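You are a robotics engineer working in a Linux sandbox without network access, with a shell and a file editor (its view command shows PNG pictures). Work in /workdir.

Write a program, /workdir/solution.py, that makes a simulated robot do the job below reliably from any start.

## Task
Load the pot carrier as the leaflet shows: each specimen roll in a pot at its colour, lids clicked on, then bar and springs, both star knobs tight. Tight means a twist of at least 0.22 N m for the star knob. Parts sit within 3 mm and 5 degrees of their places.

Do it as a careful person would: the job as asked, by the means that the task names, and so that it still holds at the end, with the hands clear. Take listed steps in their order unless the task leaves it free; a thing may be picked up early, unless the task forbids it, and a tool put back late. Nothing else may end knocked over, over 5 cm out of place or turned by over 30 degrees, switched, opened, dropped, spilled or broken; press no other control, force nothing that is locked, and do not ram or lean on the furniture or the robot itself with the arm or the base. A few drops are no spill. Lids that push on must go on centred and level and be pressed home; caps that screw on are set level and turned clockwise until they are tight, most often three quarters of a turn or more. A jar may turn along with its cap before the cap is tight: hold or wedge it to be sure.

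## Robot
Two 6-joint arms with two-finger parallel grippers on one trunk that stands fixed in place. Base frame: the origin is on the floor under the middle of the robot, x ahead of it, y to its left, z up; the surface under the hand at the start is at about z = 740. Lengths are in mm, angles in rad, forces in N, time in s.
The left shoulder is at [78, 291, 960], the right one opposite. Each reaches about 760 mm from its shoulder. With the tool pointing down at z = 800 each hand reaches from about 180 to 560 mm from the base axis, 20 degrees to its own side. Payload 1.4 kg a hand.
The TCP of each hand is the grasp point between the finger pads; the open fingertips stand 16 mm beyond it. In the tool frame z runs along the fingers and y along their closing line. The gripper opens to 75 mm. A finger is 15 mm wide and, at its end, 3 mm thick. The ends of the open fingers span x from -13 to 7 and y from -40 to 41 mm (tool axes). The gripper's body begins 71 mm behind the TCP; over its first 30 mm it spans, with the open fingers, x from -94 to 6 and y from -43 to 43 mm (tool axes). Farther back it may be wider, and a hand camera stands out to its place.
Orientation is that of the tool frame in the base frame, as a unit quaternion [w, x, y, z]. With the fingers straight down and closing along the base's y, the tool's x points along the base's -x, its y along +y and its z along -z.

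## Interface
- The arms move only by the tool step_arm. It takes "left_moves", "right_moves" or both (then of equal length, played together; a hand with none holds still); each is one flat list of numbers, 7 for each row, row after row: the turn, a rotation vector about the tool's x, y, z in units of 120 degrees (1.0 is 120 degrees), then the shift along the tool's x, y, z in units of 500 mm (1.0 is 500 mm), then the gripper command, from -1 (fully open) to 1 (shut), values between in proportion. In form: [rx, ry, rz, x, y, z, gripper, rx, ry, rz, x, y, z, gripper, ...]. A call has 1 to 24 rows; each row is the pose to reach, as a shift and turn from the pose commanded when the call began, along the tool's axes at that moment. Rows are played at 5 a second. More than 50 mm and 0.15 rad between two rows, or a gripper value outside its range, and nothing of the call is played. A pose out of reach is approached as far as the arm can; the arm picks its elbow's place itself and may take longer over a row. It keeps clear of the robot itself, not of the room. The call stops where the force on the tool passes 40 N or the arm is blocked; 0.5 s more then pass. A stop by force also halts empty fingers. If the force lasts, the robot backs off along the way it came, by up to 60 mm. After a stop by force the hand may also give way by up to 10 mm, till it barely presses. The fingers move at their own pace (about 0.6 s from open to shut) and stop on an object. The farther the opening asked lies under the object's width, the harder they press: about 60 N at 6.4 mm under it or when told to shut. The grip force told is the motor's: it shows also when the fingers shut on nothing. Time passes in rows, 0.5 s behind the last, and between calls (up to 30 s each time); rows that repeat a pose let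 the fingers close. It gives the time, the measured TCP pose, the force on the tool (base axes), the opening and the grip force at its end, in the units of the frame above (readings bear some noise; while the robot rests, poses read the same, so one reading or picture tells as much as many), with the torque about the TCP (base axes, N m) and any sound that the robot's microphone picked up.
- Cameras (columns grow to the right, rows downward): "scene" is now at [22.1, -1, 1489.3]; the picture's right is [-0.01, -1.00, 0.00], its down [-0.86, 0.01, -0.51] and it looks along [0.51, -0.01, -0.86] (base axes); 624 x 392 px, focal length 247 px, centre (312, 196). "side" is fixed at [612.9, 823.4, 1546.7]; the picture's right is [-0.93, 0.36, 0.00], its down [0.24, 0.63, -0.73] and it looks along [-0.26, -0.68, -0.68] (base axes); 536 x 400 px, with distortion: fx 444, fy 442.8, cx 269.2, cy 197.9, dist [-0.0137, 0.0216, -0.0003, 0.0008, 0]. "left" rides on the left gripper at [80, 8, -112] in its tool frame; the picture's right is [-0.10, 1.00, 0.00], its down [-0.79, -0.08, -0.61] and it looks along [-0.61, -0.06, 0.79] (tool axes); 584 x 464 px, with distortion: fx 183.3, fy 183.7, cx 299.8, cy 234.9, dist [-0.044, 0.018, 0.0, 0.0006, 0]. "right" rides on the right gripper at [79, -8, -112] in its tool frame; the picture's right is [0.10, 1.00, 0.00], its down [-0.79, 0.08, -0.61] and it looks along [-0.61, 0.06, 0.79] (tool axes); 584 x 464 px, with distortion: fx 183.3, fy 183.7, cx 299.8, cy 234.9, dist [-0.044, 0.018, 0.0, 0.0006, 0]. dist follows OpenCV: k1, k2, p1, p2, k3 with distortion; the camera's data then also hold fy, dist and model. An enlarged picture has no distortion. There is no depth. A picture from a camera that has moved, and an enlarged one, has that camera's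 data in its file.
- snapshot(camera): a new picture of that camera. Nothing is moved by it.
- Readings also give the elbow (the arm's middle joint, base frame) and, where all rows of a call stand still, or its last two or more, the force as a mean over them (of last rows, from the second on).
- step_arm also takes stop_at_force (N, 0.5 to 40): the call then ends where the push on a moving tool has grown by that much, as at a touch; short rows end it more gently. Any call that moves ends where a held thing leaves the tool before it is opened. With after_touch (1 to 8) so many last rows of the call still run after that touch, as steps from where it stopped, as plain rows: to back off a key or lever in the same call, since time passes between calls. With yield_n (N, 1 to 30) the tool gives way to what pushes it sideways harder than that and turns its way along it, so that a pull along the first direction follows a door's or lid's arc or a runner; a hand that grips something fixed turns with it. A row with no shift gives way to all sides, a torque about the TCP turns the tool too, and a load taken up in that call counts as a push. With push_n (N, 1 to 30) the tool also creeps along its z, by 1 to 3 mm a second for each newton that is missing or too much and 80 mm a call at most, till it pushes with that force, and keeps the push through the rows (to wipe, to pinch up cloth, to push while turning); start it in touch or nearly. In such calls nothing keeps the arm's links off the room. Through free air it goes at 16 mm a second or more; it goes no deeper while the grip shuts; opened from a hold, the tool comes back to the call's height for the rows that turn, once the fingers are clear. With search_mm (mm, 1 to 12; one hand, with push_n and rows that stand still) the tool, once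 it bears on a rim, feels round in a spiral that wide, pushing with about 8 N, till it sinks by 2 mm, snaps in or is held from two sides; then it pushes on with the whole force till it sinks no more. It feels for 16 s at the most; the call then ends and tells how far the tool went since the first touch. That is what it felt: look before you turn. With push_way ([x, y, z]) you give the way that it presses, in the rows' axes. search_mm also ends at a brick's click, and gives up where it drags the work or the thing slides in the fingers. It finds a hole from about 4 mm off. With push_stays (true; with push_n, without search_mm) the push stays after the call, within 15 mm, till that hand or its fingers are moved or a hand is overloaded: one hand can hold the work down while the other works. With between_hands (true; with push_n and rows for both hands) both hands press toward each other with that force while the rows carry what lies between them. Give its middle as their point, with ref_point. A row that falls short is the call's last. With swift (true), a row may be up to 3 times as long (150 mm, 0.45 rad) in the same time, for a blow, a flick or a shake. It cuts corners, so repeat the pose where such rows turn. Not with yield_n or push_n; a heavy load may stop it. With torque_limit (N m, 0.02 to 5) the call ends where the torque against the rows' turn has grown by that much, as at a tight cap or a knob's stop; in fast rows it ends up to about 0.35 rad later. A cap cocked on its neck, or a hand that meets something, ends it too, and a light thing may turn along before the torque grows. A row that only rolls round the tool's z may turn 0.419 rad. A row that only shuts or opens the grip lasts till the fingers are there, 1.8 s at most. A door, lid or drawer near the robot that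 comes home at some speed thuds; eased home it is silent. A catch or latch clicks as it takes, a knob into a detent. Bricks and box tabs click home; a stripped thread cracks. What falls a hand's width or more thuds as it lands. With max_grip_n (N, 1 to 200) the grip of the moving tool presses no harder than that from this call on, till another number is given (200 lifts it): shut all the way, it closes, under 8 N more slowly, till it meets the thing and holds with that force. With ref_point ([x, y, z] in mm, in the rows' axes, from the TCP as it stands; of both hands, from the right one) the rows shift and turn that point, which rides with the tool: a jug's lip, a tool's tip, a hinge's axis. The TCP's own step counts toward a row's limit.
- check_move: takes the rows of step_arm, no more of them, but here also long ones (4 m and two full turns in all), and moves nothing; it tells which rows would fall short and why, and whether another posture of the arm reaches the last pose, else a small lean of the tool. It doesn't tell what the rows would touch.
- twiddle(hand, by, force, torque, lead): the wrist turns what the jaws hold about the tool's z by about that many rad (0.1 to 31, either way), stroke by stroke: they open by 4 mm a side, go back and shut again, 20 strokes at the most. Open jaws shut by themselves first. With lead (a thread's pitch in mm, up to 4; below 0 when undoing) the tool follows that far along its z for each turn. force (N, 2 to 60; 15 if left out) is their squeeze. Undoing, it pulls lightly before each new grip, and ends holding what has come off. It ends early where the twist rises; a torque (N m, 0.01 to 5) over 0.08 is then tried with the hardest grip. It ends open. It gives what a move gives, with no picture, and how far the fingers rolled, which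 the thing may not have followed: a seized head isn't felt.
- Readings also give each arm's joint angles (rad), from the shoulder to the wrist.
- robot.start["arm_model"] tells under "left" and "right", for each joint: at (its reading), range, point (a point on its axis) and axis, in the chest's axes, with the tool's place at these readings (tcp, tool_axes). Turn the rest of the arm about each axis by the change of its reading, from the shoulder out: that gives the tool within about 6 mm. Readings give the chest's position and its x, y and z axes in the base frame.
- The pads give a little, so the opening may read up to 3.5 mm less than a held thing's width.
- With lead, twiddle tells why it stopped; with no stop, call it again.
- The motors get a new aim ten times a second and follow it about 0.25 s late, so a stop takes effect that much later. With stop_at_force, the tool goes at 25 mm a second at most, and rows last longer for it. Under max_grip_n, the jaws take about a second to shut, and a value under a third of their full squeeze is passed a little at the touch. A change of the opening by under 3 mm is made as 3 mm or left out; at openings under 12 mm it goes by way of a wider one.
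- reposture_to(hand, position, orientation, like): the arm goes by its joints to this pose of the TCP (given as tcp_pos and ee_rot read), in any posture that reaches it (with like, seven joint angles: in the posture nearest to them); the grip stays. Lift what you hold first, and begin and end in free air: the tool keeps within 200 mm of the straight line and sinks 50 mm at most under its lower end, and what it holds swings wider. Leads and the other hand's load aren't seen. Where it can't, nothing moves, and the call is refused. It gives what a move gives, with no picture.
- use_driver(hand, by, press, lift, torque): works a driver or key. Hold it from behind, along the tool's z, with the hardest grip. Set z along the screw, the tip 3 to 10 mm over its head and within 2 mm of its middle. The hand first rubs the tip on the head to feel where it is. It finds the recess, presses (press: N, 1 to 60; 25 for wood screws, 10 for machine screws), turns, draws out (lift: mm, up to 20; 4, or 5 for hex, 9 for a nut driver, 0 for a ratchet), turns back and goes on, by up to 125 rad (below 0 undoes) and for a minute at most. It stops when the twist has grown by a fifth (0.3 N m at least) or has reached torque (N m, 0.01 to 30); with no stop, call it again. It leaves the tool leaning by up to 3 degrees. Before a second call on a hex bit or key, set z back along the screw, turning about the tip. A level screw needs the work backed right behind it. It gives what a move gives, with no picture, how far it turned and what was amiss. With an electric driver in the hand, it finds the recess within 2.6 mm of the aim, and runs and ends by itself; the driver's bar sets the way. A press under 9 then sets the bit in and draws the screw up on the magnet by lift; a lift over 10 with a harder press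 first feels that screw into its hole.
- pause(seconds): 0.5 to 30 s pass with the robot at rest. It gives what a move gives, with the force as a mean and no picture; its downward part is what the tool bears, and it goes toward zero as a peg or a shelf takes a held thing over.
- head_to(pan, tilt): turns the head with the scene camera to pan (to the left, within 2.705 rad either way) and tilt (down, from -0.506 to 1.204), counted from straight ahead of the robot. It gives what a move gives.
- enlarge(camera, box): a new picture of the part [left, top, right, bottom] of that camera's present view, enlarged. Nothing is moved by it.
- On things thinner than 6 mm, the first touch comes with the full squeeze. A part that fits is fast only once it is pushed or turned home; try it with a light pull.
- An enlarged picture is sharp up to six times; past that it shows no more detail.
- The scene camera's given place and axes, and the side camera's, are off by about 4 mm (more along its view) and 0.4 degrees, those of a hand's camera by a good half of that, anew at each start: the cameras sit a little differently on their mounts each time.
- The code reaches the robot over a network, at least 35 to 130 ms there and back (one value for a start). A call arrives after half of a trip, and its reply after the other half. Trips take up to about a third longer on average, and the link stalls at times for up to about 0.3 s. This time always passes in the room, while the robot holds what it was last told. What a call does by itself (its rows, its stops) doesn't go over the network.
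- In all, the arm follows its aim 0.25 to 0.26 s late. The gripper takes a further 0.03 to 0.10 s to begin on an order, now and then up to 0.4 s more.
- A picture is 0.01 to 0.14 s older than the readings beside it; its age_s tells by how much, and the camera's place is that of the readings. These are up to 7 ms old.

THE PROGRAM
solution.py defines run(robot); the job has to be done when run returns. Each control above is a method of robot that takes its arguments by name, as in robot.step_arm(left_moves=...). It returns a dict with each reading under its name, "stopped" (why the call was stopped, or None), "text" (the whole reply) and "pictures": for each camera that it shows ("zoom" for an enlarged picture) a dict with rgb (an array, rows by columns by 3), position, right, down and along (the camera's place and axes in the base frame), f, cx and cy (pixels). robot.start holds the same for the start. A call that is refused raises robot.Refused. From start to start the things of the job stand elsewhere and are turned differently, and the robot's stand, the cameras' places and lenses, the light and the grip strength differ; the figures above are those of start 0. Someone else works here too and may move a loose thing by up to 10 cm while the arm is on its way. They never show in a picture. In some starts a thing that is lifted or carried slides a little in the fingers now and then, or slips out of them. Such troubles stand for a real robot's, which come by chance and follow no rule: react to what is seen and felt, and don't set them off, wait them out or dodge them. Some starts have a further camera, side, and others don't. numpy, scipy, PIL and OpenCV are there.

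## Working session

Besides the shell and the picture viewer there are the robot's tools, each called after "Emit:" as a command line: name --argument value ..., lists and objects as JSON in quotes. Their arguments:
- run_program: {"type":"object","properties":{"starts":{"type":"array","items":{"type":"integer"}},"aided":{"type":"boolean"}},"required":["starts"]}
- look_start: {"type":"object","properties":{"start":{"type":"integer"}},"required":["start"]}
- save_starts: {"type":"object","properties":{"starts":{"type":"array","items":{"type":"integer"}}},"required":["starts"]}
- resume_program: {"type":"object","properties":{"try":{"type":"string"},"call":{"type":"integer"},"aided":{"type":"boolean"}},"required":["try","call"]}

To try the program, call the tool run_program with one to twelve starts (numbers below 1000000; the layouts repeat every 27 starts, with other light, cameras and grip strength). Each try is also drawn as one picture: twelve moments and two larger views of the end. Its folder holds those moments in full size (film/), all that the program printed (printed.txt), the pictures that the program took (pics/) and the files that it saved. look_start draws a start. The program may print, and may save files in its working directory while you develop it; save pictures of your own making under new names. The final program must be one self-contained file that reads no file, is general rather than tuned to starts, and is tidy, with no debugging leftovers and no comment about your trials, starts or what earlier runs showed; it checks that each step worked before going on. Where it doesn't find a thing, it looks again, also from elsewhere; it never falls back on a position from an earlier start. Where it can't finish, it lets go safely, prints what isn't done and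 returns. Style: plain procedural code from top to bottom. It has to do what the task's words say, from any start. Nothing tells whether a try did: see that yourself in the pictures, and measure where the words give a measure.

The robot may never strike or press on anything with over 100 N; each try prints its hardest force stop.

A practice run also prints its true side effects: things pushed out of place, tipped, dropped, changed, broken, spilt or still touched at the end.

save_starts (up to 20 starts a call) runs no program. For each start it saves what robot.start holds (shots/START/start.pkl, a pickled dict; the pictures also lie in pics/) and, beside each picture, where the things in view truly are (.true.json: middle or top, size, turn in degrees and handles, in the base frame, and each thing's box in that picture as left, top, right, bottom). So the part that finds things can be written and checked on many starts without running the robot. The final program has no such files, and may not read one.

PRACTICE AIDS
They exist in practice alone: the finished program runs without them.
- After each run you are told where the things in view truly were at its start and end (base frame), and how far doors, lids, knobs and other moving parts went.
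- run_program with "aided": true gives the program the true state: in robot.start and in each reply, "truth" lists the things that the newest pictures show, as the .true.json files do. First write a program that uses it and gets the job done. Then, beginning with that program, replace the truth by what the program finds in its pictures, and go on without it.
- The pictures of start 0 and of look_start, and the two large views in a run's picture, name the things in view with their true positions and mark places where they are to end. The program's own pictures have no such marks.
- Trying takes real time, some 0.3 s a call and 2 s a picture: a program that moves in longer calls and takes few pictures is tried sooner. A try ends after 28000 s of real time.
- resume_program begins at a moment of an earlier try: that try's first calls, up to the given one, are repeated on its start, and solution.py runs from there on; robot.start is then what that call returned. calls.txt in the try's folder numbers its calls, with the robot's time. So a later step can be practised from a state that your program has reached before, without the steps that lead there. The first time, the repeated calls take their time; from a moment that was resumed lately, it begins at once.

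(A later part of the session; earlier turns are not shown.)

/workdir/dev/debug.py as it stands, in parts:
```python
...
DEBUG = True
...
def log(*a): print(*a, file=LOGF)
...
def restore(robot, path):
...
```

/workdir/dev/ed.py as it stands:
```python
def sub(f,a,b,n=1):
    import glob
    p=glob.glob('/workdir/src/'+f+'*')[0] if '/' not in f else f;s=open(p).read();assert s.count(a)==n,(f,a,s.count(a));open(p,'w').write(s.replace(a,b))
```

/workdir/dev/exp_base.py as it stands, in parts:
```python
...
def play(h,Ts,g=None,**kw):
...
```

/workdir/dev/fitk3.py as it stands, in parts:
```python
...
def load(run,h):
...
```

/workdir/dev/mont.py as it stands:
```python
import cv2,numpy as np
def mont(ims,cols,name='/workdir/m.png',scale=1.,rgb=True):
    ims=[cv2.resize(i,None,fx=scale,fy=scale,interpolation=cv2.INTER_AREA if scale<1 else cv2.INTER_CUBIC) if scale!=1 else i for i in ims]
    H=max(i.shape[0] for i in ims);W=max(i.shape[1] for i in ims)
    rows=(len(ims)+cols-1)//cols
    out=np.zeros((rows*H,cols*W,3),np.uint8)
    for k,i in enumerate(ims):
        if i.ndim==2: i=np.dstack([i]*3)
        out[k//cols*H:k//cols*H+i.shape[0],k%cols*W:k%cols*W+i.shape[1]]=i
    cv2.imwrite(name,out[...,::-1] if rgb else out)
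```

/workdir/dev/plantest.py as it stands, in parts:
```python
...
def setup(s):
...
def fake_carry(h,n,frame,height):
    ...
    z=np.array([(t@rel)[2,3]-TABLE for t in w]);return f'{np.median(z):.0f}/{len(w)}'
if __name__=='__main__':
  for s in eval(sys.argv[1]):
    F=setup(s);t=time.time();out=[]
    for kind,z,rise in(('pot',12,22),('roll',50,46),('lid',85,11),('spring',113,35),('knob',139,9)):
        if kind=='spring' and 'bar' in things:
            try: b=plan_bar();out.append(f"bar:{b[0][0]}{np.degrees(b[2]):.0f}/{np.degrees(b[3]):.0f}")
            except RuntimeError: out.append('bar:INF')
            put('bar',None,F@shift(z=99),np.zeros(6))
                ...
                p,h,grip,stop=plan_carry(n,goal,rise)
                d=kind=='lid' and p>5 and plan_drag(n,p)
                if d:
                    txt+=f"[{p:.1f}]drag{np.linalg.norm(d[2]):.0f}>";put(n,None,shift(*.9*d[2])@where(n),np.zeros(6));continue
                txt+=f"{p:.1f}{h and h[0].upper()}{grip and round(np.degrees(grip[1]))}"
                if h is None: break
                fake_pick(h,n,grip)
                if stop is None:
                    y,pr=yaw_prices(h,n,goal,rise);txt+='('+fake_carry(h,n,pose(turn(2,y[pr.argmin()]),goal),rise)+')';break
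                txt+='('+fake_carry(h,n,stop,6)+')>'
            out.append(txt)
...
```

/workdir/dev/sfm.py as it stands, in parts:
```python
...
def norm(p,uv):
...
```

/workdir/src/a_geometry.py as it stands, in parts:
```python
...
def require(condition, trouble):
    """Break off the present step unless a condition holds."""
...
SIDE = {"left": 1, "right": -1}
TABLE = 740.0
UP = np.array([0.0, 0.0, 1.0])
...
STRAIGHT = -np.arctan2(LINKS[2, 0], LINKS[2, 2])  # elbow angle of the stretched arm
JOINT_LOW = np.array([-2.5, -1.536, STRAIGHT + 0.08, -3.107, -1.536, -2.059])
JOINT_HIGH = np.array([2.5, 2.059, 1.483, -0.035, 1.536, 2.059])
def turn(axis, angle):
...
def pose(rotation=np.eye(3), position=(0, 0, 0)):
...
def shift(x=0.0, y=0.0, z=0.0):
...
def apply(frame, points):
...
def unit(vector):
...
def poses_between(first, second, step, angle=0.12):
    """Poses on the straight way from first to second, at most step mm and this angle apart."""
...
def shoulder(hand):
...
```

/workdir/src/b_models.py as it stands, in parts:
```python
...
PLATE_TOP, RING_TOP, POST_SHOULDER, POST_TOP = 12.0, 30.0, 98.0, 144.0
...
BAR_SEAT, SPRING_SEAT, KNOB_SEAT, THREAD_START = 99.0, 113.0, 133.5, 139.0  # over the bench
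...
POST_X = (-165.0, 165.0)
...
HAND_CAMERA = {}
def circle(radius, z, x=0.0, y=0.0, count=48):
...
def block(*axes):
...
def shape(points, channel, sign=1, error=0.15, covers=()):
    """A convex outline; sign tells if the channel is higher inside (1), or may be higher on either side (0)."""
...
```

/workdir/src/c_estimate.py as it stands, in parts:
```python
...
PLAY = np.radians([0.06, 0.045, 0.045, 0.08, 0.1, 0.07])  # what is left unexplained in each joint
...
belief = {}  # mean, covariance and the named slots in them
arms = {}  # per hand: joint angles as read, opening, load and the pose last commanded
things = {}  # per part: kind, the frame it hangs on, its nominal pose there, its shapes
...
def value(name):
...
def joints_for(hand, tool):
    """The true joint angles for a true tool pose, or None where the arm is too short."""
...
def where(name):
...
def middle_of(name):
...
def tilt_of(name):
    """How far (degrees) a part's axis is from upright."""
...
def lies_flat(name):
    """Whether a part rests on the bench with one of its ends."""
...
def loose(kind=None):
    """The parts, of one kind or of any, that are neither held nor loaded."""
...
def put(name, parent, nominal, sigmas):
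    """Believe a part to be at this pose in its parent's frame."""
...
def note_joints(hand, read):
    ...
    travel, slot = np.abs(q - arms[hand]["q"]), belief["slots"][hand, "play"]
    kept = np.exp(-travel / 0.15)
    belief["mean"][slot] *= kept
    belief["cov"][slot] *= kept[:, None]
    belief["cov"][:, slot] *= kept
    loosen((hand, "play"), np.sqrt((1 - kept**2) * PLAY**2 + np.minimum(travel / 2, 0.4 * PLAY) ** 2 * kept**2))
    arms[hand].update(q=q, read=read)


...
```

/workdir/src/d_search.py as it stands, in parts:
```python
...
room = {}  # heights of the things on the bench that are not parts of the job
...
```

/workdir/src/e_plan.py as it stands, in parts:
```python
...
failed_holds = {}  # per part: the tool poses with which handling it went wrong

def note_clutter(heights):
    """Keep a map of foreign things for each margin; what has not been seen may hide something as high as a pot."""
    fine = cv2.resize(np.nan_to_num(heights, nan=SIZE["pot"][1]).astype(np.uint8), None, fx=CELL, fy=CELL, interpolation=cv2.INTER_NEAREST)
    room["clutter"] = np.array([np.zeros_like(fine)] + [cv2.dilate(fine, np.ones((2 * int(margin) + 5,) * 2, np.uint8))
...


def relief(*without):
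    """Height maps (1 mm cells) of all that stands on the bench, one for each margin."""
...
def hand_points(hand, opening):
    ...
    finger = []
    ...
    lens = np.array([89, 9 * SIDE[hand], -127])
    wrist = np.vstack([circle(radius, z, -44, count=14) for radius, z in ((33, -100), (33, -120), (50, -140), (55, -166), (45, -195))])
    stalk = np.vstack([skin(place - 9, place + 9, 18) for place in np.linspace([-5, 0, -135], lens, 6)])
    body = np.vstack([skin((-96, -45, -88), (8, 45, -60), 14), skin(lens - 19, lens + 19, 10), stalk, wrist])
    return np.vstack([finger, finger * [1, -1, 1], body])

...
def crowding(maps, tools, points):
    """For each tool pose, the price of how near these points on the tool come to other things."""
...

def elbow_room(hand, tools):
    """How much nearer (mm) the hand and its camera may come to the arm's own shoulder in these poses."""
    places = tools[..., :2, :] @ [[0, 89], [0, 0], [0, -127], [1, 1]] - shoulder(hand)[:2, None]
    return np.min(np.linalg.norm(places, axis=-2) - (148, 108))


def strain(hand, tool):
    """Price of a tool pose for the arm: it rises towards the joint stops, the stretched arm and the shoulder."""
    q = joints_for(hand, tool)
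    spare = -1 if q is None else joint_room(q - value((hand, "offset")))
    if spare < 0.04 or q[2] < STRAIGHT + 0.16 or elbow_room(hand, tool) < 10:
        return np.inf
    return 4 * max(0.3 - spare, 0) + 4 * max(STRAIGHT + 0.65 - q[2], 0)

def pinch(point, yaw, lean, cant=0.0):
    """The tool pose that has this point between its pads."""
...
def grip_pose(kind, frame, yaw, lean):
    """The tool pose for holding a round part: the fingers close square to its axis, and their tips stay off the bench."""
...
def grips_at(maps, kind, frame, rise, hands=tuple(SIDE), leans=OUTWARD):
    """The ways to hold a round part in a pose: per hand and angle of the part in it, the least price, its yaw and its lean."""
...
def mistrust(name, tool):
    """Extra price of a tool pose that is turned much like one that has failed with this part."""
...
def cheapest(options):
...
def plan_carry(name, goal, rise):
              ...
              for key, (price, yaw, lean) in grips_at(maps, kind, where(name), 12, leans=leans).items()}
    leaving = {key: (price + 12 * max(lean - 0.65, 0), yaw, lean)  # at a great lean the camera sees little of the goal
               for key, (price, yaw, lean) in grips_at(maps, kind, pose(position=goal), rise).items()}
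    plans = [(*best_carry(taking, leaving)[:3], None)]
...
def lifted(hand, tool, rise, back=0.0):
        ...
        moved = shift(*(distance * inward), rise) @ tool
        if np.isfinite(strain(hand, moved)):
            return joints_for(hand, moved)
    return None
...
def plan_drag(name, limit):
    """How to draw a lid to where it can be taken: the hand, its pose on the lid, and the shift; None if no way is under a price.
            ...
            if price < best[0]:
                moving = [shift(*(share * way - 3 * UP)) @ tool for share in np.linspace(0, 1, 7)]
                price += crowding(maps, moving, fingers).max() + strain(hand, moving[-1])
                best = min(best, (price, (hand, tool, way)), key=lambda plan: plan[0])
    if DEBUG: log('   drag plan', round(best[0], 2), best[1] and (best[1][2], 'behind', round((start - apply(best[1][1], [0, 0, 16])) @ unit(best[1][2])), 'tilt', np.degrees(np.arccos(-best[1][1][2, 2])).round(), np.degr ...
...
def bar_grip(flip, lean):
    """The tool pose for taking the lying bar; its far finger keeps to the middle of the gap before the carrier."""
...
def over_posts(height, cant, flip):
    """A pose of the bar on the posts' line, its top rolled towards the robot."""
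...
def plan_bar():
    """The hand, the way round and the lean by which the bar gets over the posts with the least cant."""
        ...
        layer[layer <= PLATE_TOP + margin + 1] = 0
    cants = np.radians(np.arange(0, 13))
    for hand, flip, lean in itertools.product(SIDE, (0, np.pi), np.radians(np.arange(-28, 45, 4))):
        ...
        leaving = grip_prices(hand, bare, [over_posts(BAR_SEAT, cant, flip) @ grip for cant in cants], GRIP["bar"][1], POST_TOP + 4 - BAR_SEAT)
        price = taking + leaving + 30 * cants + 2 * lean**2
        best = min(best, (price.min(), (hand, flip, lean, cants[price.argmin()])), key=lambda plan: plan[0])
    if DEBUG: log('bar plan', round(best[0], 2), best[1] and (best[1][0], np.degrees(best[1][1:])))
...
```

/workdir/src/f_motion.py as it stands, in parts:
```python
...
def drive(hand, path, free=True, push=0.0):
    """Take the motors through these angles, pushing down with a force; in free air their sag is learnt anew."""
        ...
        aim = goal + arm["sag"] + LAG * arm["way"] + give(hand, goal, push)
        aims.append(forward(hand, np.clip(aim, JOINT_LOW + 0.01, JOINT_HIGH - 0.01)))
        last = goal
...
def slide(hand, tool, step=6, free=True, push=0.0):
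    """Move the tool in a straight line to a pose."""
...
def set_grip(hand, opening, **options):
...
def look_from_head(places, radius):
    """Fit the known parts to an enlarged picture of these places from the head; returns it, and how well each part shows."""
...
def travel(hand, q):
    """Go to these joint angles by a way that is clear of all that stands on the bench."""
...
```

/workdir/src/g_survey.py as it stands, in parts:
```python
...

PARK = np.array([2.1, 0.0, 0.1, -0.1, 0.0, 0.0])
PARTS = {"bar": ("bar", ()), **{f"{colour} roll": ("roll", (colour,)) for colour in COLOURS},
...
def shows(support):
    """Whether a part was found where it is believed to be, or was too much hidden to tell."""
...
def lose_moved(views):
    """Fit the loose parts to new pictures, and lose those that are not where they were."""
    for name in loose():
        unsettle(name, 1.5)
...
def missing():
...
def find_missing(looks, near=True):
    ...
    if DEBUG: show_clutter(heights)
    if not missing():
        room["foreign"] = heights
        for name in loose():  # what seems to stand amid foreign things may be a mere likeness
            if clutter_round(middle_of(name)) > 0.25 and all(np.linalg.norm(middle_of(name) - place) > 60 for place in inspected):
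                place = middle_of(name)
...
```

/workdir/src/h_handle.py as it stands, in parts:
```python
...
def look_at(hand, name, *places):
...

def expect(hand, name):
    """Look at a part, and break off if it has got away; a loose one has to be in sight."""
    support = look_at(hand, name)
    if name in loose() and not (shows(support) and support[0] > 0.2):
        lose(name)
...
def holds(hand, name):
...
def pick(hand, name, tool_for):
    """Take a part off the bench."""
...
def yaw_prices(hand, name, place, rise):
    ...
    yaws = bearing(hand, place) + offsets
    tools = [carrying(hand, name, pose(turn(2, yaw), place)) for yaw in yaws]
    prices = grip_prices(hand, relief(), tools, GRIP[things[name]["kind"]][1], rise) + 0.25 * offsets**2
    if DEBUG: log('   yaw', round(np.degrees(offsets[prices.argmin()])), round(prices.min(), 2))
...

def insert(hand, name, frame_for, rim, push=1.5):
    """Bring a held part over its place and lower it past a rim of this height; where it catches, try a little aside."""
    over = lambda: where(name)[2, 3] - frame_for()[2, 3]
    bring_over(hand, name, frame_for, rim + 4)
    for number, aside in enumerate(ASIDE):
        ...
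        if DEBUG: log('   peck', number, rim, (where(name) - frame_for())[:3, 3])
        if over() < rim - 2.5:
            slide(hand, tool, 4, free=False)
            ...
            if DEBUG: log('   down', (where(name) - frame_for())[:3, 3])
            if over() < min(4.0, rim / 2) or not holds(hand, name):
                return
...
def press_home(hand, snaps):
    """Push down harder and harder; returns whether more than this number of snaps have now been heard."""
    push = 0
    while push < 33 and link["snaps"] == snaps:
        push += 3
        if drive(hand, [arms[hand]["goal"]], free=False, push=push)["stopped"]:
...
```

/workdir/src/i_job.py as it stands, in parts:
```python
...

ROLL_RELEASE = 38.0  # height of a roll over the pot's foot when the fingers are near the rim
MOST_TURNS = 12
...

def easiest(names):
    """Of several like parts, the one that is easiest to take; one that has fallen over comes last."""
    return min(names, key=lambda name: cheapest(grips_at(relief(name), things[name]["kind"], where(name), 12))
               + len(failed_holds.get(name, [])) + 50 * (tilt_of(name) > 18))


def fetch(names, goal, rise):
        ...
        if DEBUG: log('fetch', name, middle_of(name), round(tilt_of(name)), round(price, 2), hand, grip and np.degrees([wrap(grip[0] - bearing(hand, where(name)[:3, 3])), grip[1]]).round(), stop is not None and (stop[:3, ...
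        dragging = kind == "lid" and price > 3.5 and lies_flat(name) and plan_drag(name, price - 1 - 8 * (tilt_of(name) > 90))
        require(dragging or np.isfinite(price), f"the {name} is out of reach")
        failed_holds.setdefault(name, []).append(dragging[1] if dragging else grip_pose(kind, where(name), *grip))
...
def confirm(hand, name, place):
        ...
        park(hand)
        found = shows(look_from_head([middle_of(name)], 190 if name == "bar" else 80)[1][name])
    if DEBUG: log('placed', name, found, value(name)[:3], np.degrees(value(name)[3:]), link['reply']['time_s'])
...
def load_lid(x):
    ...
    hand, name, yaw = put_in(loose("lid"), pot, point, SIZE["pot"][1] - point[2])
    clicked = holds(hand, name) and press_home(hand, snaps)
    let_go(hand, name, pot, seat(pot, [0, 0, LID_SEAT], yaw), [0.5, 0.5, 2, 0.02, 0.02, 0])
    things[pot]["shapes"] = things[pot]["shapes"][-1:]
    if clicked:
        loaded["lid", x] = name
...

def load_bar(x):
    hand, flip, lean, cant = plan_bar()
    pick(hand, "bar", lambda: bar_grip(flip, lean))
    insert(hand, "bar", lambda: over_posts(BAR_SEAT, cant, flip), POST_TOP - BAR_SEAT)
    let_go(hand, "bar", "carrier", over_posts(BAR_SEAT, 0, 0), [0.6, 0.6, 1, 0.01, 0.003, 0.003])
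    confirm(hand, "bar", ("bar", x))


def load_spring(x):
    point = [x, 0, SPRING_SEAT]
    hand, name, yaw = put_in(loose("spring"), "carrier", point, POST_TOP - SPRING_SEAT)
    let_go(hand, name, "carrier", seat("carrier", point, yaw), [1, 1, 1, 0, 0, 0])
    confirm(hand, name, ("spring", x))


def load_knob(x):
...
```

```bash
cd /workdir && rm -rf src_bak9 && cp -r src src_bak9 && cat > /tmp/e1.py <<'EOF'
exec(open('dev/ed.py').read())
# near the stretched arm
sub('a_geometry', '''JOINT_LOW =''', '''LEAST_BEND = 0.42  # with the elbow straighter than this, readings of pose and force are at times far off
JOINT_LOW =''')
sub('c_estimate', '''    kept = np.exp(-travel / 0.15)
''', '''    kept, play = np.exp(-travel / 0.15), PLAY.copy()
    if travel[2] > 0.002 and min(q[2], arms[hand]["q"][2]) < STRAIGHT + LEAST_BEND:
        kept[2], play[2] = 0, PLAY[2] + 0.15 * max(STRAIGHT + LEAST_BEND - q[2], 0)
''')
sub('c_estimate', '''np.sqrt((1 - kept**2) * PLAY**2 +''', '''np.sqrt((1 - kept**2) * play**2 +''')
sub('e_plan', '''def elbow_room(hand, tools):
    """How much nearer (mm) the hand and its camera may come to the arm's own shoulder in these poses."""
    places = tools[..., :2, :] @ [[0, 89], [0, 0], [0, -127], [1, 1]] - shoulder(hand)[:2, None]
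    return np.min(np.linalg.norm(places, axis=-2) - (148, 108))
''', '''def elbow_room(hand, tools):
    """How much nearer (mm) the hand may come to the arm's own shoulder in these poses, and the wrist to the thin posts."""
    places = tools[..., :2, :] @ [[0, 89], [0, 0], [0, -127], [1, 1]] - shoulder(hand)[:2, None]
    spare = np.min(np.linalg.norm(places, axis=-2) - (148, 108))
    wrist, along = tools[..., :3, :] @ [-44, 0, -166, 1], tools[..., :3, 2]
    if "posts" in room and wrist[..., 2].min() < TABLE + POST_TOP + 100:
        outward = unit((wrist - shoulder(hand)) * [1, 1, 0])
        link = 74 * unit(outward * np.sum(outward * along, -1, keepdims=True) + along * UP)
        spine = wrist + np.array([50 * along, 25 * along, 0 * link, -link / 2, -link, -link - 35 * outward, -link - 70 * outward])
        gaps = np.maximum(spine[..., None, :] - room["posts"], [-np.inf, -np.inf, 0])
        spare = min(spare, np.linalg.norm(gaps, axis=-1).min() - 38)
    return spare
''')
sub('e_plan', '''    return 4 * max(0.3 - spare, 0) + 4 * max(STRAIGHT + 0.65 - q[2], 0)''',
'''    return 4 * max(0.3 - spare, 0) + 4 * max(STRAIGHT + 0.65 - q[2], 0) + 30 * max(STRAIGHT + LEAST_BEND - q[2], 0)''')
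sub('e_plan', '''        if np.isfinite(strain(hand, moved)):
            return''', '''        if strain(hand, moved) < 2:
            return''')
sub('e_plan', '''    fine = cv2.resize(''', '''    room["posts"] = apply(where("carrier"), block(POST_X, [0], [POST_TOP]))
    fine = cv2.resize(''')
sub('e_plan', '''    wrist = np.vstack([circle(radius, z, -44, count=14) for radius, z in ((33, -100), (33, -120), (50, -140), (55, -166), (45, -195))])
''', '''    wrist = np.vstack([circle(radius, z, -44, count=14) for radius, z in
                       ((33, -100), (33, -120), (48, -140), (50, -166), (45, -195), (45, -222), (45, -250))])
''')
sub('e_plan', '''                moving = [shift(*(share * way - 3 * UP)) @ tool for share in np.linspace(0, 1, 7)]
                price += crowding(maps, moving, fingers).max() + strain(hand, moving[-1])
''', '''                moving = poses_between(shift(z=-3) @ tool, shift(*(way - 3 * UP)) @ tool, 10)
                price += crowding(maps, moving, fingers).max() + max(strain(hand, stage) for stage in moving[len(moving) // 3:])
                price += np.inf if elbow_room(hand, np.array(moving)) < 10 else 0
''')
sub('e_plan', '''    leaving = {key: (price + 12 * max(lean - 0.65, 0), yaw, lean)  # at a great lean the camera sees little of the goal
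''', '''    blindness = 25 if kind == "lid" else 12  # at a great lean the camera sees little of the goal, and a lid only edge on
    leaving = {key: (price + blindness * max(lean - 0.65, 0), yaw, lean)
''')
sub('e_plan', '''np.radians(np.arange(0, 13))''', '''np.radians(np.arange(0, 16))''')
sub('e_plan', '''        price = taking + leaving + 30 * cants + 2 * lean**2
''', '''        price = taking + leaving + 30 * cants + 2 * lean**2 + mistrust("bar", bar_grip(flip, lean))
''')
sub('g_survey', 'PARK = np.array([2.1, 0.0, 0.1, -0.1, 0.0, 0.0])', 'PARK = np.array([2.1, 0.0, 0.15, -0.25, 0.0, 0.0])')
sub('f_motion', 'JOINT_LOW + 0.01, JOINT_HIGH - 0.01', 'JOINT_LOW + 0.03, JOINT_HIGH - 0.03')
# looks
sub('h_handle', '''def expect(hand, name):
    """Look at a part, and break off if it has got away; a loose one has to be in sight."""
    support = look_at(hand, name)
''', '''def look_from_head_at(name):
    return look_from_head([middle_of(name)], 190 if name == "bar" else 80)[1][name]


def expect(hand, name):
    """Look at a part, and break off if it has got away; a loose one has to be in sight of the hand or the head."""
    support = look_at(hand, name)
    if name in loose() and support[0] < 0.25:
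        support = look_from_head_at(name)
''')
sub('i_job', '''shows(look_from_head([middle_of(name)], 190 if name == "bar" else 80)[1][name])''', '''shows(look_from_head_at(name))''')
sub('h_handle', '''    tools = [carrying(hand, name, pose(turn(2, yaw), place)) for yaw in yaws]
''', '''    tools = [carrying(hand, name, pose(turn(2, yaw), place + 2 * UP)) for yaw in yaws]
''')
sub('h_handle', '''GRIP[things[name]["kind"]][1], rise) + 0.25 * offsets**2''', '''GRIP[things[name]["kind"]][1], rise - 2) + 0.25 * offsets**2''')
sub('i_job', 'ROLL_RELEASE = 38.0', 'ROLL_RELEASE = 39.0')
# insertion
sub('h_handle', '''def insert(hand, name, frame_for, rim, push=1.5):''', '''def height_over(name, frame):
    """How far a part is above a pose; of the bar, its higher end."""
    ends = block(POST_X if name == "bar" else [0], [0], [0])
    return np.max(apply(where(name), ends)[:, 2] - apply(frame, ends)[:, 2])


def insert(hand, name, frame_for, rim, push=1.5):''')
sub('h_handle', '''    over = lambda: where(name)[2, 3] - frame_for()[2, 3]
''', '')
sub('h_handle', '''        if over() < rim - 2.5:''', '''        if height_over(name, frame_for()) < rim - 2.5:''')
sub('h_handle', '''            if over() < min(4.0, rim / 2) or not''', '''            if height_over(name, frame_for()) < (2.5 if rim < 10 else 4) or not''')
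sub('h_handle', '''    push = 0
    while push < 33 and link["snaps"] == snaps:
''', '''    push, start = 0, where(hand)
    while push < 33 and link["snaps"] == snaps and np.linalg.norm((where(hand) - start)[:2, 3]) < 6.5:
''')
sub('h_handle', '''    """Push down harder and harder; returns whether more than this number of snaps have now been heard."""''',
 '''    """Push down harder and harder, unless the hand slides off; returns whether more than this number of snaps have been heard."""''')
sub('i_job', '''    clicked = holds(hand, name) and press_home(hand, snaps)
''', '''    clicked = holds(hand, name) and press_home(hand, snaps)
    aside = np.linalg.norm((where(name) - where(pot))[:2, 3])
    require(clicked or aside < 4 or not holds(hand, name), f"the {name} slides off its pot")
''')
sub('i_job', '''def load_bar(x):
    hand, flip, lean, cant = plan_bar()
    pick(hand, "bar", lambda: bar_grip(flip, lean))
    insert(hand, "bar", lambda: over_posts(BAR_SEAT, cant, flip), POST_TOP - BAR_SEAT)
''', '''def load_bar(x):
    """Thread the bar onto the tips of the posts, then lower it in a light grip, in which it can square itself."""
    hand, flip, lean, cant = plan_bar()
    threaded = lambda: over_posts(POST_TOP - 10, cant, flip)
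    failed_holds.setdefault("bar", []).append(bar_grip(flip, lean))
    pick(hand, "bar", lambda: bar_grip(flip, lean))
    insert(hand, "bar", threaded, 10)
    look_at_held(hand, "bar", threaded()[:3, 3])
    if holds(hand, "bar"):
        require(height_over("bar", threaded()) < 6, "the bar has not caught both posts")
        set_grip(hand, 0, max_grip_n=14)
        slide(hand, carrying(hand, "bar", over_posts(BAR_SEAT, max(cant - 0.04, 0), flip)), 3, free=False)
        drive(hand, [arms[hand]["goal"]], free=False, push=2)
        if DEBUG: log('   bar down', height_over("bar", over_posts(BAR_SEAT, 0, flip)), arms[hand]['opening'], link['reply'][hand + '_wrist_force'])
''')
EOF
python3 /tmp/e1.py && ./build.py debug && python3 dev/lint.py; cd dev && (timeout 550 python3 t4.py "[3,5,7,18,19,23]" 2>&1 | grep -v "^ " | grep drag); grep -B6 "MISHAP the knob" ../runs/026_start59/log.txt | cut -c1-200
```

```text
2339 lines
undefined set()
unused {'restore', 'copy', 'run'}
twice set()
3 lid14 d=735 p=inf t=0.4 tdrag=2.6 way=170 behind=5 tilt=55 q=[ -6.  86. -54. -85.  12.  99.]
5 lid11 d=613 p=inf t=0.4 tdrag=2.9 way=70 behind=5 tilt=50 q=[ -3.  67. -21. -87.  31. -60.]
5 lid13 d=696 p=inf t=0.3 tdrag=2.9 way=100 behind=7 tilt=60 q=[  1.  84. -56. -74.  43.  78.]
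7 lid12 d=733 p=inf t=0.4 tdrag=2.8 way=130 behind=5 tilt=55 q=[-13.  85. -52. -86. -12. -98.]
7 lid14 d=666 p=4.0 t=1.2 tdrag=2.0 way=40 behind=36 tilt=65 q=[ -14.   76.  -22. -118.    4.  -88.]
18 lid13 d=722 p=inf t=0.3 tdrag=3.0 way=130 behind=5 tilt=55 q=[ -6.  80. -43. -91.  12.  99.]
19 lid13 d=569 p=14.6 t=0.4 tdrag=2.1 way=70 behind=36 tilt=50 q=[ -2.  66. -20. -76.  41. -42.]
19 lid14 d=698 p=inf t=0.4 tdrag=2.2 way=70 behind=36 tilt=65 q=[  -4.   82.  -36. -109.   14.   97.]
23 lid12 d=678 p=4.9 t=1.1 tdrag=1.6 way=40 behind=36 tilt=45 q=[ -20.   79.  -47.  -75.  -10. -100.]
23 lid13 d=701 p=inf t=0.4 tdrag=4.3 way=100 behind=19 tilt=50 q=[ 10.  82. -50. -81.  -3.  87.]
23 lid14 d=691 p=inf t=0.4 tdrag=2.9 way=70 behind=20 tilt=45 q=[ -10.   80.  -51.  -73.  -10. -100.]
checkpoint load_knob165 2207.9 cpu 126 rss 244
stroke plan -1.5 right [ 40.   -54.05  71.95]
   way 0.48 [[564.0, -185.0, 935.0], [564.0, -185.0, 953.0], [576.0, -242.0, 963.0], [576.0, -242.0, 963.0]]
   look 488 {'lid 1': (0.34, 0.05), 'lid 2': (0.42, 0.23), 'lid 3': (0.38, 0.33), 'lid 4': (0.35, 0.21), 'spring 2': (0.78, 0.34), 'knob 1': (1.0, 0.66)}
   head 490 {}
   look 492 {'carrier': (1.0, 0.0), 'bar': (0.61, 0.0), 'lid 1': (0.31, 0.09), 'lid 2': (0.31, 0.06), 'lid 4': (0.35, 0.13), 'spring 2': (0.82, 0.27), 'knob 1': (1.0, 0.34)}
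MISHAP the knob 1 is not where it was 2219.4 {'call': 1085, 'pic': 492}
```

```bash
cd /workdir/dev && python3 - <<'EOF'
s=open('plantest.py').read()
s=s.replace("""                d=kind=='lid' and p>5 and plan_drag(n,p)
                if d:
                    txt+=f"[{p:.1f}]drag{np.linalg.norm(d[2]):.0f}>";put(n,None,shift(*.9*d[2])@where(n),np.zeros(6));continue
                txt+=f"{p:.1f}{h and h[0].upper()}{grip and round(np.degrees(grip[1]))}"
""","""                d=kind=='lid' and p>3.5 and plan_drag(n,p-1)
                if d:
                    txt+=f"[{p:.1f}]drag{np.linalg.norm(d[2]):.0f}b{bend(d[0],d[1])}t{np.degrees(np.arccos(-d[1][2,2])):.0f}>";put(n,None,shift(*.95*d[2])@where(n),np.zeros(6));continue
                txt+=f"{p:.1f}{h and h[0].upper()}{grip and round(np.degrees(grip[1]))}"
                if h and bend(h,grip_pose(kind,where(n),*grip))<27: txt+=f"b{bend(h,grip_pose(kind,where(n),*grip))}"
""")
s=s.replace("""y,pr=yaw_prices(h,n,goal,rise);txt+='('+fake_carry(h,n,pose(turn(2,y[pr.argmin()]),goal),rise)+')';break
                txt+='('+fake_carry(h,n,stop,6)+')>'""","""y,pr=yaw_prices(h,n,goal,rise);b=bend(h,carrying(h,n,pose(turn(2,y[pr.argmin()]),goal+rise*UP)));txt+=f'B{b}' if b<27 else ''
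                    txt+='!'*(fake_carry(h,n,pose(turn(2,y[pr.argmin()]),goal),rise)=='NOWAY');break
                txt+='!'*(fake_carry(h,n,stop,6)=='NOWAY')+'>'""")
s=s.replace("if __name__","def bend(h,T): return round(np.degrees(joints_for(h,T)[2]-STRAIGHT))\nif __name__")
s=s.replace("F=setup(s);t=time.time();out=[]","F=setup(s);t=time.time();out=[]\n    for h in SIDE: value((h,'base'))[:2]-=float(sys.argv[2])*unit(F[:2,3])")
s=s.replace("""{np.degrees(b[3]):.0f}")
            except""","""{np.degrees(b[3]):.0f}b{bend(b[0],over_posts(148,b[3],b[1])@pinch(10*UP,0,b[2]))}")
            except""")
open('plantest.py','w').write(s)
EOF
export OMP_NUM_THREADS=1; (timeout 560 python3 plantest.py "[3,5,7,11,18,19,23]" 0 > /tmp/p0.txt 2>&1 & timeout 560 python3 plantest.py "[3,5,7,11,18,19,23]" 10 > /tmp/p1.txt 2>&1; wait); grep -v "^ \|^bar\|^stroke" /tmp/p0.txt; echo; grep -v "^ \|^bar\|^stroke" /tmp/p1.txt
```

```text
3 26 p:3.5L5>1.5R35 p:3.0L45 p:1.1L35 p:4.8L55>1.3R35 r:1.1R35 r:0.9R25 r:0.7R20 r:1.6R35 l:0.7R30 l:0.9R35 l:1.3R30 l:[inf]drag130b36t65>1.5R35 bar:r-20/0b27 s:2.1R40 s:0.8R15 k:1.5R40 st:l45/126 st:r35/144
5 57 p:1.0R35 p:3.5L45B25 p:1.4L40 p:8.3L60 r:1.4L35 r:2.5L40 r:3.2L10>1.1R35 r:3.2L0>1.2R35 l:[4.7]drag40b87t40>[4.7]drag40b62t65>[4.8]drag40b112t65>[5.0]drag40b117t45>[4.8]drag40b87t15> l:1.4R35 l:[inf]drag70b55t50>1.8R35b25 l:[inf]drag100b25t55>2.8R35 bar:r36/14b24 s:3.3R0>1.3L35 s:1.1R30 k:2.6R0>0.6L35 st:l60/126 st:r45/126
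7 25 p:0.3L15 p:0.2L0 p:0.4L0 p:0.8L30 r:0.5L0 r:0.5L0 r:0.6L5 r:0.6L10 l:0.5L10 l:[3.5]drag40b54t65>1.7L35 l:1.2L25 l:[inf]drag100b38t65>2.4L40 bar:l0/0b67 s:1.1L25 s:1.4L30 k:0.0L5 st:l0/216 st:l25/144
11 27 p:2.5L20>0.3R15 p:3.1L45 p:2.6R40b26 p:5.0L65>0.7R35 r:1.1R35 r:1.9L40 r:0.7R20 r:0.9R25 l:0.7R30 l:0.7R25 l:0.9R25 l:[3.8]drag70b48t55>1.0R30 bar:r32/2b26 s:2.1R40 s:0.8R15 k:1.7R40 st:l45/126 st:r30/144
18 26 p:3.0L10>1.0R35 p:2.9R45 p:2.7L45 p:infNoneNone r:2.2L40 r:3.0R40b25 r:1.1R35 r:3.0L0>1.0R30 l:2.3R40 l:1.0R35 l:1.3R35 l:[inf]drag100b36t65>2.6R40 bar:r32/13b26 s:4.5R50 s:1.1R30 k:3.9R50 st:l50/108 st:r45/126
19 25 p:1.2R35 p:1.4L40 p:0.6L35 p:1.9L25 r:1.0L30 r:1.1L35 r:0.8R25 r:3.3R45 l:1.6R35 l:1.5R35 l:[17.0]drag70b56t50>0.8R30 l:[inf]drag70b40t65>2.6R35b24 bar:r-28/0b30 s:3.7R45 s:0.9R20 k:3.3R45 st:l35/126 st:r35/144
23 37 p:0.2L15 p:0.1L5 p:0.2L15 p:1.5L35 r:2.3L0 r:0.5L0 r:0.9L5 r:0.6L15 l:0.9L15 l:[4.0]drag40b29t45>3.1L40 l:[9.4]drag70b26t45>1.4L35 l:[inf]drag100b13t60>4.8L40 bar:l4/0b60 s:0.9L20 s:1.5L35 k:0.4L30 st:l0/216 st:l35/126

3 28 p:3.6L10>1.5R40 p:3.9L50 p:1.4L40 p:5.4L55>1.8R35b26 r:1.1R35 r:0.9R30 r:0.8R25 r:1.9R35 l:0.9R35 l:1.4R35 l:1.3R30 l:[inf]drag130b28t65>2.1R35b26 bar:r-20/2b26 s:2.4R40 s:0.9R20 k:1.9R40 st:l50/126 st:r40/144
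5 58 p:1.1R35 p:4.1L50 p:1.8L40 p:8.8L60 r:1.9L35 r:3.1L45 r:3.3L15>1.2R35 r:3.2L0>1.2R35 l:[5.1]drag40b83t40>[5.1]drag40b58t65>[5.2]drag40b109t65>[5.4]drag40b115t45>[5.2]drag40b84t15> l:2.3R35B23 l:[inf]drag70b57t55>2.6R40 l:[inf]drag170b14t55>[3.8]drag40b52t50>2.2R35 bar:r36/15b18 s:3.3R0>1.3L35 s:1.1R30 k:2.6R0>0.6L35 st:l65/126 st:r50/126
7 26 p:0.3L15 p:0.2L0 p:0.4L0 p:0.8L30 r:0.5L0 r:0.5L0 r:0.6L5 r:0.6L10 l:0.6L15 l:[3.5]drag40b51t65>2.4L40 l:1.4L25 l:[inf]drag100b34t65>2.7L40 bar:l0/0b64 s:1.1L30 s:1.4L30 k:0.0L5 st:l0/216 st:l30/144
11 27 p:2.5L20>0.3R15 p:3.7L45B24 p:2.9R45 p:5.4L70>0.9R35 r:1.1R35 r:2.2L40 r:0.8R25 r:1.0R30 l:0.9R35 l:0.8R25 l:1.0R25 l:[3.9]drag40b52t65>2.6R40 bar:r32/4b25 s:2.5R40 s:0.9R20 k:2.0R40 st:l50/126 st:r40/144
18 26 p:3.0L10>1.0R35 p:3.2R45 p:3.3L45 p:infNoneNone r:2.7L40 r:3.1R45 r:1.1R35 r:3.0L0>1.0R30 l:2.5R40 l:1.0R35 l:2.3R40 l:[inf]drag130b29t65>2.1R35 bar:r32/15b26 s:4.8R50 s:1.1R30 k:4.2R50 st:l55/108 st:r50/126
19 29 p:1.6R35 p:1.7L40 p:0.6L35 p:2.9L30 r:1.0L30 r:1.1L35 r:0.8R25 r:3.6R45 l:2.3R40 l:1.5R35 l:[inf]drag40b51t50>1.2R30 l:[inf]drag100b33t65>1.5R35 bar:r-28/1b25 s:4.1R45B25 s:0.9R20 k:2.3R0>0.3L25 st:l40/126 st:r45/144
23 33 p:0.2L15 p:0.1L5 p:0.3L20 p:1.5L35 r:2.3L0 r:0.6L0 r:0.9L5 r:0.6L15 l:0.9L15 l:4.3L50>0.3L0 l:infNoneNone l:[inf]drag70b32t45>2.7L40 bar:l4/0b57 s:0.9L20 s:1.7L35 k:0.5L30 st:l0/216 st:l35/126
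```

```bash
cd /workdir && ls runs/026_start131/c*.png runs/026_start77/c*.png | tr '\n' ' '; python3 - <<'EOF'
import cv2,glob,numpy as np
a=[cv2.imread(sorted(glob.glob(f'/workdir/runs/026_start{s}/c*.png'))[k]) for s,k in((131,0),(131,-4),(77,0))]
print(a[0].shape)
a=[cv2.resize(x[60:420,60:460],None,fx=1.1,fy=1.1,interpolation=0) for x in a]
f=cv2.imread(sorted(glob.glob('/workdir/runs/026_start131/film/*.png'))[5]);print(f.shape)
top=np.hstack(a);f=cv2.resize(f,(top.shape[1]//2,int(f.shape[0]*top.shape[1]/2/f.shape[1])))
g=cv2.resize(cv2.imread('/workdir/runs/026_start131/f273.jpg'),f.shape[1::-1])
cv2.imwrite('/workdir/m.png',np.vstack([top,np.hstack([f,g])]))
EOF
```

```text
runs/026_start131/c014.png runs/026_start131/c040.png runs/026_start131/c049.png runs/026_start131/c214.png runs/026_start131/c227.png runs/026_start131/c231.png runs/026_start131/c264.png runs/026_start131/c268.png runs/026_start131/c281.png runs/026_start131/c285.png runs/026_start131/c308.png runs/026_start77/c014.png runs/026_start77/c040.png runs/026_start77/c042.png runs/026_start77/c231.png (350, 580, 3)
(400, 640, 3)
```

View /workdir/m.png

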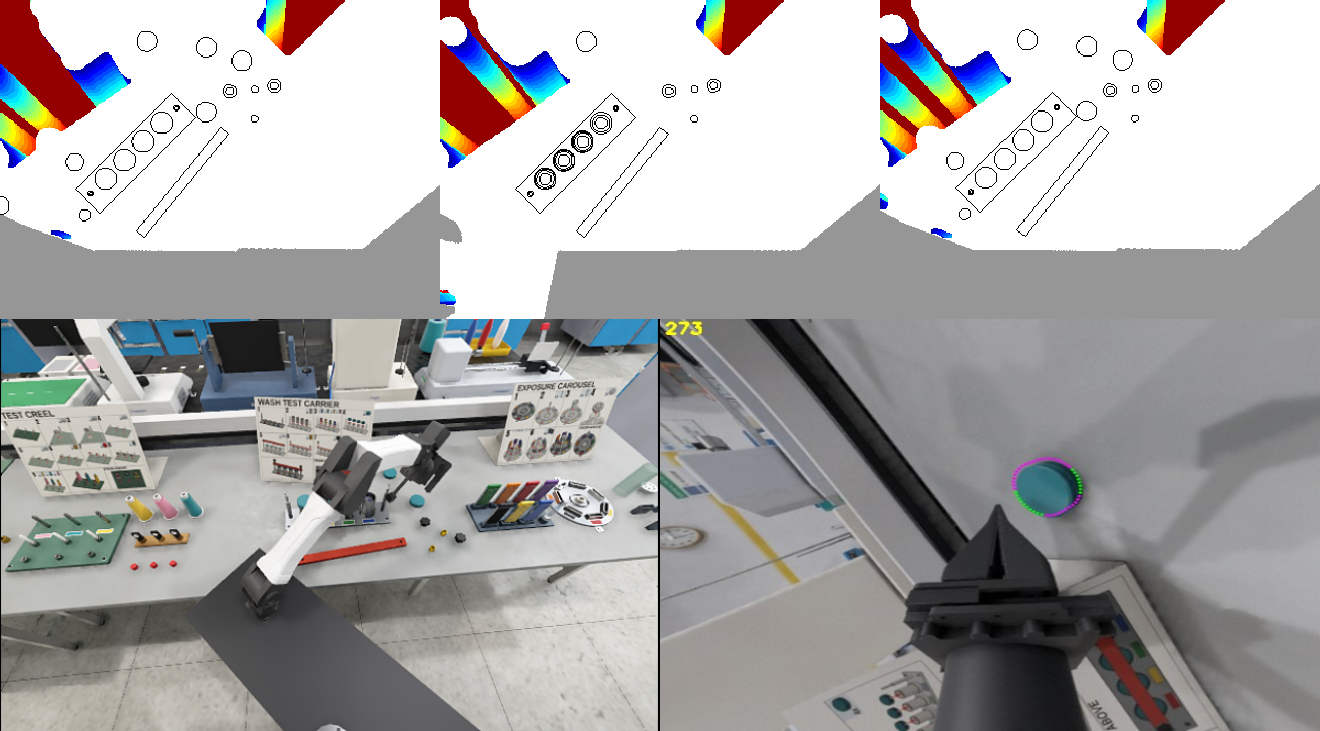

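```bash
cd /workdir && cat > /tmp/e2.py <<'EOF'
exec(open('dev/ed.py').read())
sub('i_job', '''def easiest(names):
    """Of several like parts, the one that is easiest to take; one that has fallen over comes last."""
    return min(names, key=lambda name: cheapest(grips_at(relief(name), things[name]["kind"], where(name), 12))
               + len(failed_holds.get(name, [])) + 50 * (tilt_of(name) > 18))
''', '''def effort(name):
    """Price of taking a part where it lies."""
    return cheapest(grips_at(relief(name), things[name]["kind"], where(name), 12)) + len(failed_holds.get(name, []))


def easiest(names):
    """Of several like parts, the one that is easiest to take; one that has fallen over comes last."""
    return min(names, key=lambda name: effort(name) + 50 * (tilt_of(name) > 18))
''')
sub('i_job', '''        dragging = kind == "lid" and price > 3.5 and lies_flat(name) and plan_drag(name, price - 1 - 8 * (tilt_of(name) > 90))
''', '''        limit = effort(name) - 8 * (tilt_of(name) > 90) if np.isfinite(price) else np.inf
        dragging = kind == "lid" and limit > 2.5 and lies_flat(name) and plan_drag(name, limit + 0.5)
''')
sub('g_survey', '''    note_clutter(heights)
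    if DEBUG''', '''    if not missing():
        heights = room["foreign"] = np.fmin(heights, room.get("foreign", np.nan))
    note_clutter(heights)
    if DEBUG''')
sub('g_survey', '''        room["foreign"] = heights
        for name in loose():''', '''        for name in loose():''')
EOF
python3 /tmp/e2.py; ./build.py debug; cd dev; sed -i "s/d=kind=='lid' and p>3.5 and plan_drag(n,p-1)/lim=effort(n) if np.isfinite(p) else np.inf;d=kind=='lid' and lim>2.5 and plan_drag(n,lim+.5)/" plantest.py
cat > t10.py <<'EOF'
from lib import *
import lib
class R: pass
def bend(h,T): return round(np.degrees(joints_for(h,T)[2]-STRAIGHT))
for s in (77,131):
  for dx in (0,-8):
    for pots in (1,0):
        things.clear();restore(R,f'/workdir/runs/026_start{s}/cp_load_lid36.pkl');failed_holds.clear()
        if s==131:
            cl=room['clutter'];S=pickle.load(open(f'/workdir/runs/026_start{s}/cp_load_pot108.pkl','rb'));room.update(pickle.loads(zlib.decompress(S['room']['z'])))
        room["posts"] = apply(where("carrier"), block(POST_X, [0], [POST_TOP]))
        value(('left','base'))[0]+=dx
        n=loose('lid')[0]
        if not pots:
            for k in [k for k in things if things[k]['parent'] not in (None,) and k!='carrier']: things[k]['solids']=[]
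        sys.stdout=open('/dev/null','w');d=plan_drag(n,np.inf);sys.stdout=sys.__stdout__
        print(s,dx,'pots',pots,value(('left','base'))[:3].round(),middle_of(n).round(),d and (d[2].round(),'bend',bend(d[0],d[1]),'tilt',round(np.degrees(np.arccos(-d[1][2,2]))),np.degrees(joints_for(d[0],d[1])).round()))
EOF
head -20 lib.py; python3 t10.py; tail -8 log.txt | cut -c1-80
```

```text
2345 lines
import glob,pickle,sys,time,os
sys.path.insert(0,'/workdir/dev')
for _f in sorted(glob.glob('/workdir/src/[a-z]_*.py')): exec(compile(open(_f).read(),_f,'exec'))
from mont import mont
np.set_printoptions(precision=2,suppress=True,linewidth=170)
def readpose(r,h):
    w,x,y,z=r[h+'_ee_rot'];return pose(Rotation.from_quat([x,y,z,w]).as_matrix(),r[h+'_tcp_pos'])
def set_arms(r):
    for h in SIDE:
        q=solve_joints(h,readpose(r,h));a=arms.setdefault(h,{'load':0.,'q':q+1})
        if np.abs(q-a['q']).max()>.004: set_slot((h,'play'),PLAY);a['dir']=np.sign(q-a['q']);a['q']=q
        a['opening']=r[h+'_gripper_width']
def draw(view,scale=1,mask=False):
    im=np.clip(view['rgb']*150,0,255).astype(np.uint8)
    if mask and 'mask' in view: im[...,2]=np.where(view['mask']>0,im[...,2]//2+100,im[...,2])
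    im=cv2.resize(im,None,fx=scale,fy=scale,interpolation=cv2.INTER_CUBIC)
    for l in view.get('lines',[]):
        for p,g in zip(l['pixels'],l['good']): cv2.circle(im,tuple(int(x) for x in ((p+.5)*scale-.5)*8),8,(0,255,0) if g else (255,0,255),-1,cv2.LINE_AA,3)
    return im
def kind_of(n):Traceback (most recent call last):
  File "/workdir/dev/t10.py", line 8, in <module>
    things.clear();restore(R,f'/workdir/runs/026_start{s}/cp_load_lid36.pkl');failed_holds.clear()
                   ^^^^^^^
NameError: name 'restore' is not defined
tail: cannot open 'log.txt' for reading: No such file or directory
```

```bash
cd /workdir/dev; sed -n 20,43p lib.py | grep -n "DEBUG\|def log" ; cat >> lib.py <<'EOF'
import zlib
def restore(path):
    S = pickle.load(open(path, 'rb'))
    for d in (belief,arms,things,room,loaded,fastened,failed_holds): d.clear()
    belief.update(S['belief']); arms.update(S['arms']); things.update(S['things']); HAND_CAMERA.update(S['cams']); room.update(pickle.loads(zlib.decompress(S['room']['z']))); loaded.update(S['loaded']); fastened.update(S['fastened'])
    room["posts"] = apply(where("carrier"), block(POST_X, [0], [POST_TOP]))
def bend(h,T): return round(np.degrees(joints_for(h,T)[2]-STRAIGHT))
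EOF
sed -i 's/things.clear();restore(R,/restore(/; s/sys.stdout=open(.\/dev\/null.,.w.);//; s/;sys.stdout=sys.__stdout__//' t10.py; python3 t10.py | cut -c1-200
```

```text
20:DEBUG=False
22:def log(*a): print(*a)
77 0 pots 1 [-0. -1.  1.] [761. 352. 748.] None
77 0 pots 0 [-0. -1.  1.] [761. 352. 748.] (array([-64., -29.,   0.]), 'bend', 33, 'tilt', 60, array([  5.,  84., -44., -98.,  13.,  97.]))
77 -8 pots 1 [-8. -1.  1.] [761. 352. 748.] None
77 -8 pots 0 [-8. -1.  1.] [761. 352. 748.] (array([-70.,  -5.,   0.]), 'bend', 23, 'tilt', 60, array([  4.,  88., -53., -93., -13., -98.]))
131 0 pots 1 [-2. -3.  0.] [759. 353. 748.] None
131 0 pots 0 [-2. -3.  0.] [759. 353. 748.] (array([-64., -29.,   0.]), 'bend', 33, 'tilt', 60, array([  6.,  83., -43., -98.,  13.,  97.]))
131 -8 pots 1 [-10.  -3.   0.] [759. 353. 748.] None
131 -8 pots 0 [-10.  -3.   0.] [759. 353. 748.] (array([-70.,  -5.,   0.]), 'bend', 24, 'tilt', 60, array([  4.,  88., -52., -93., -13., -98.]))
```

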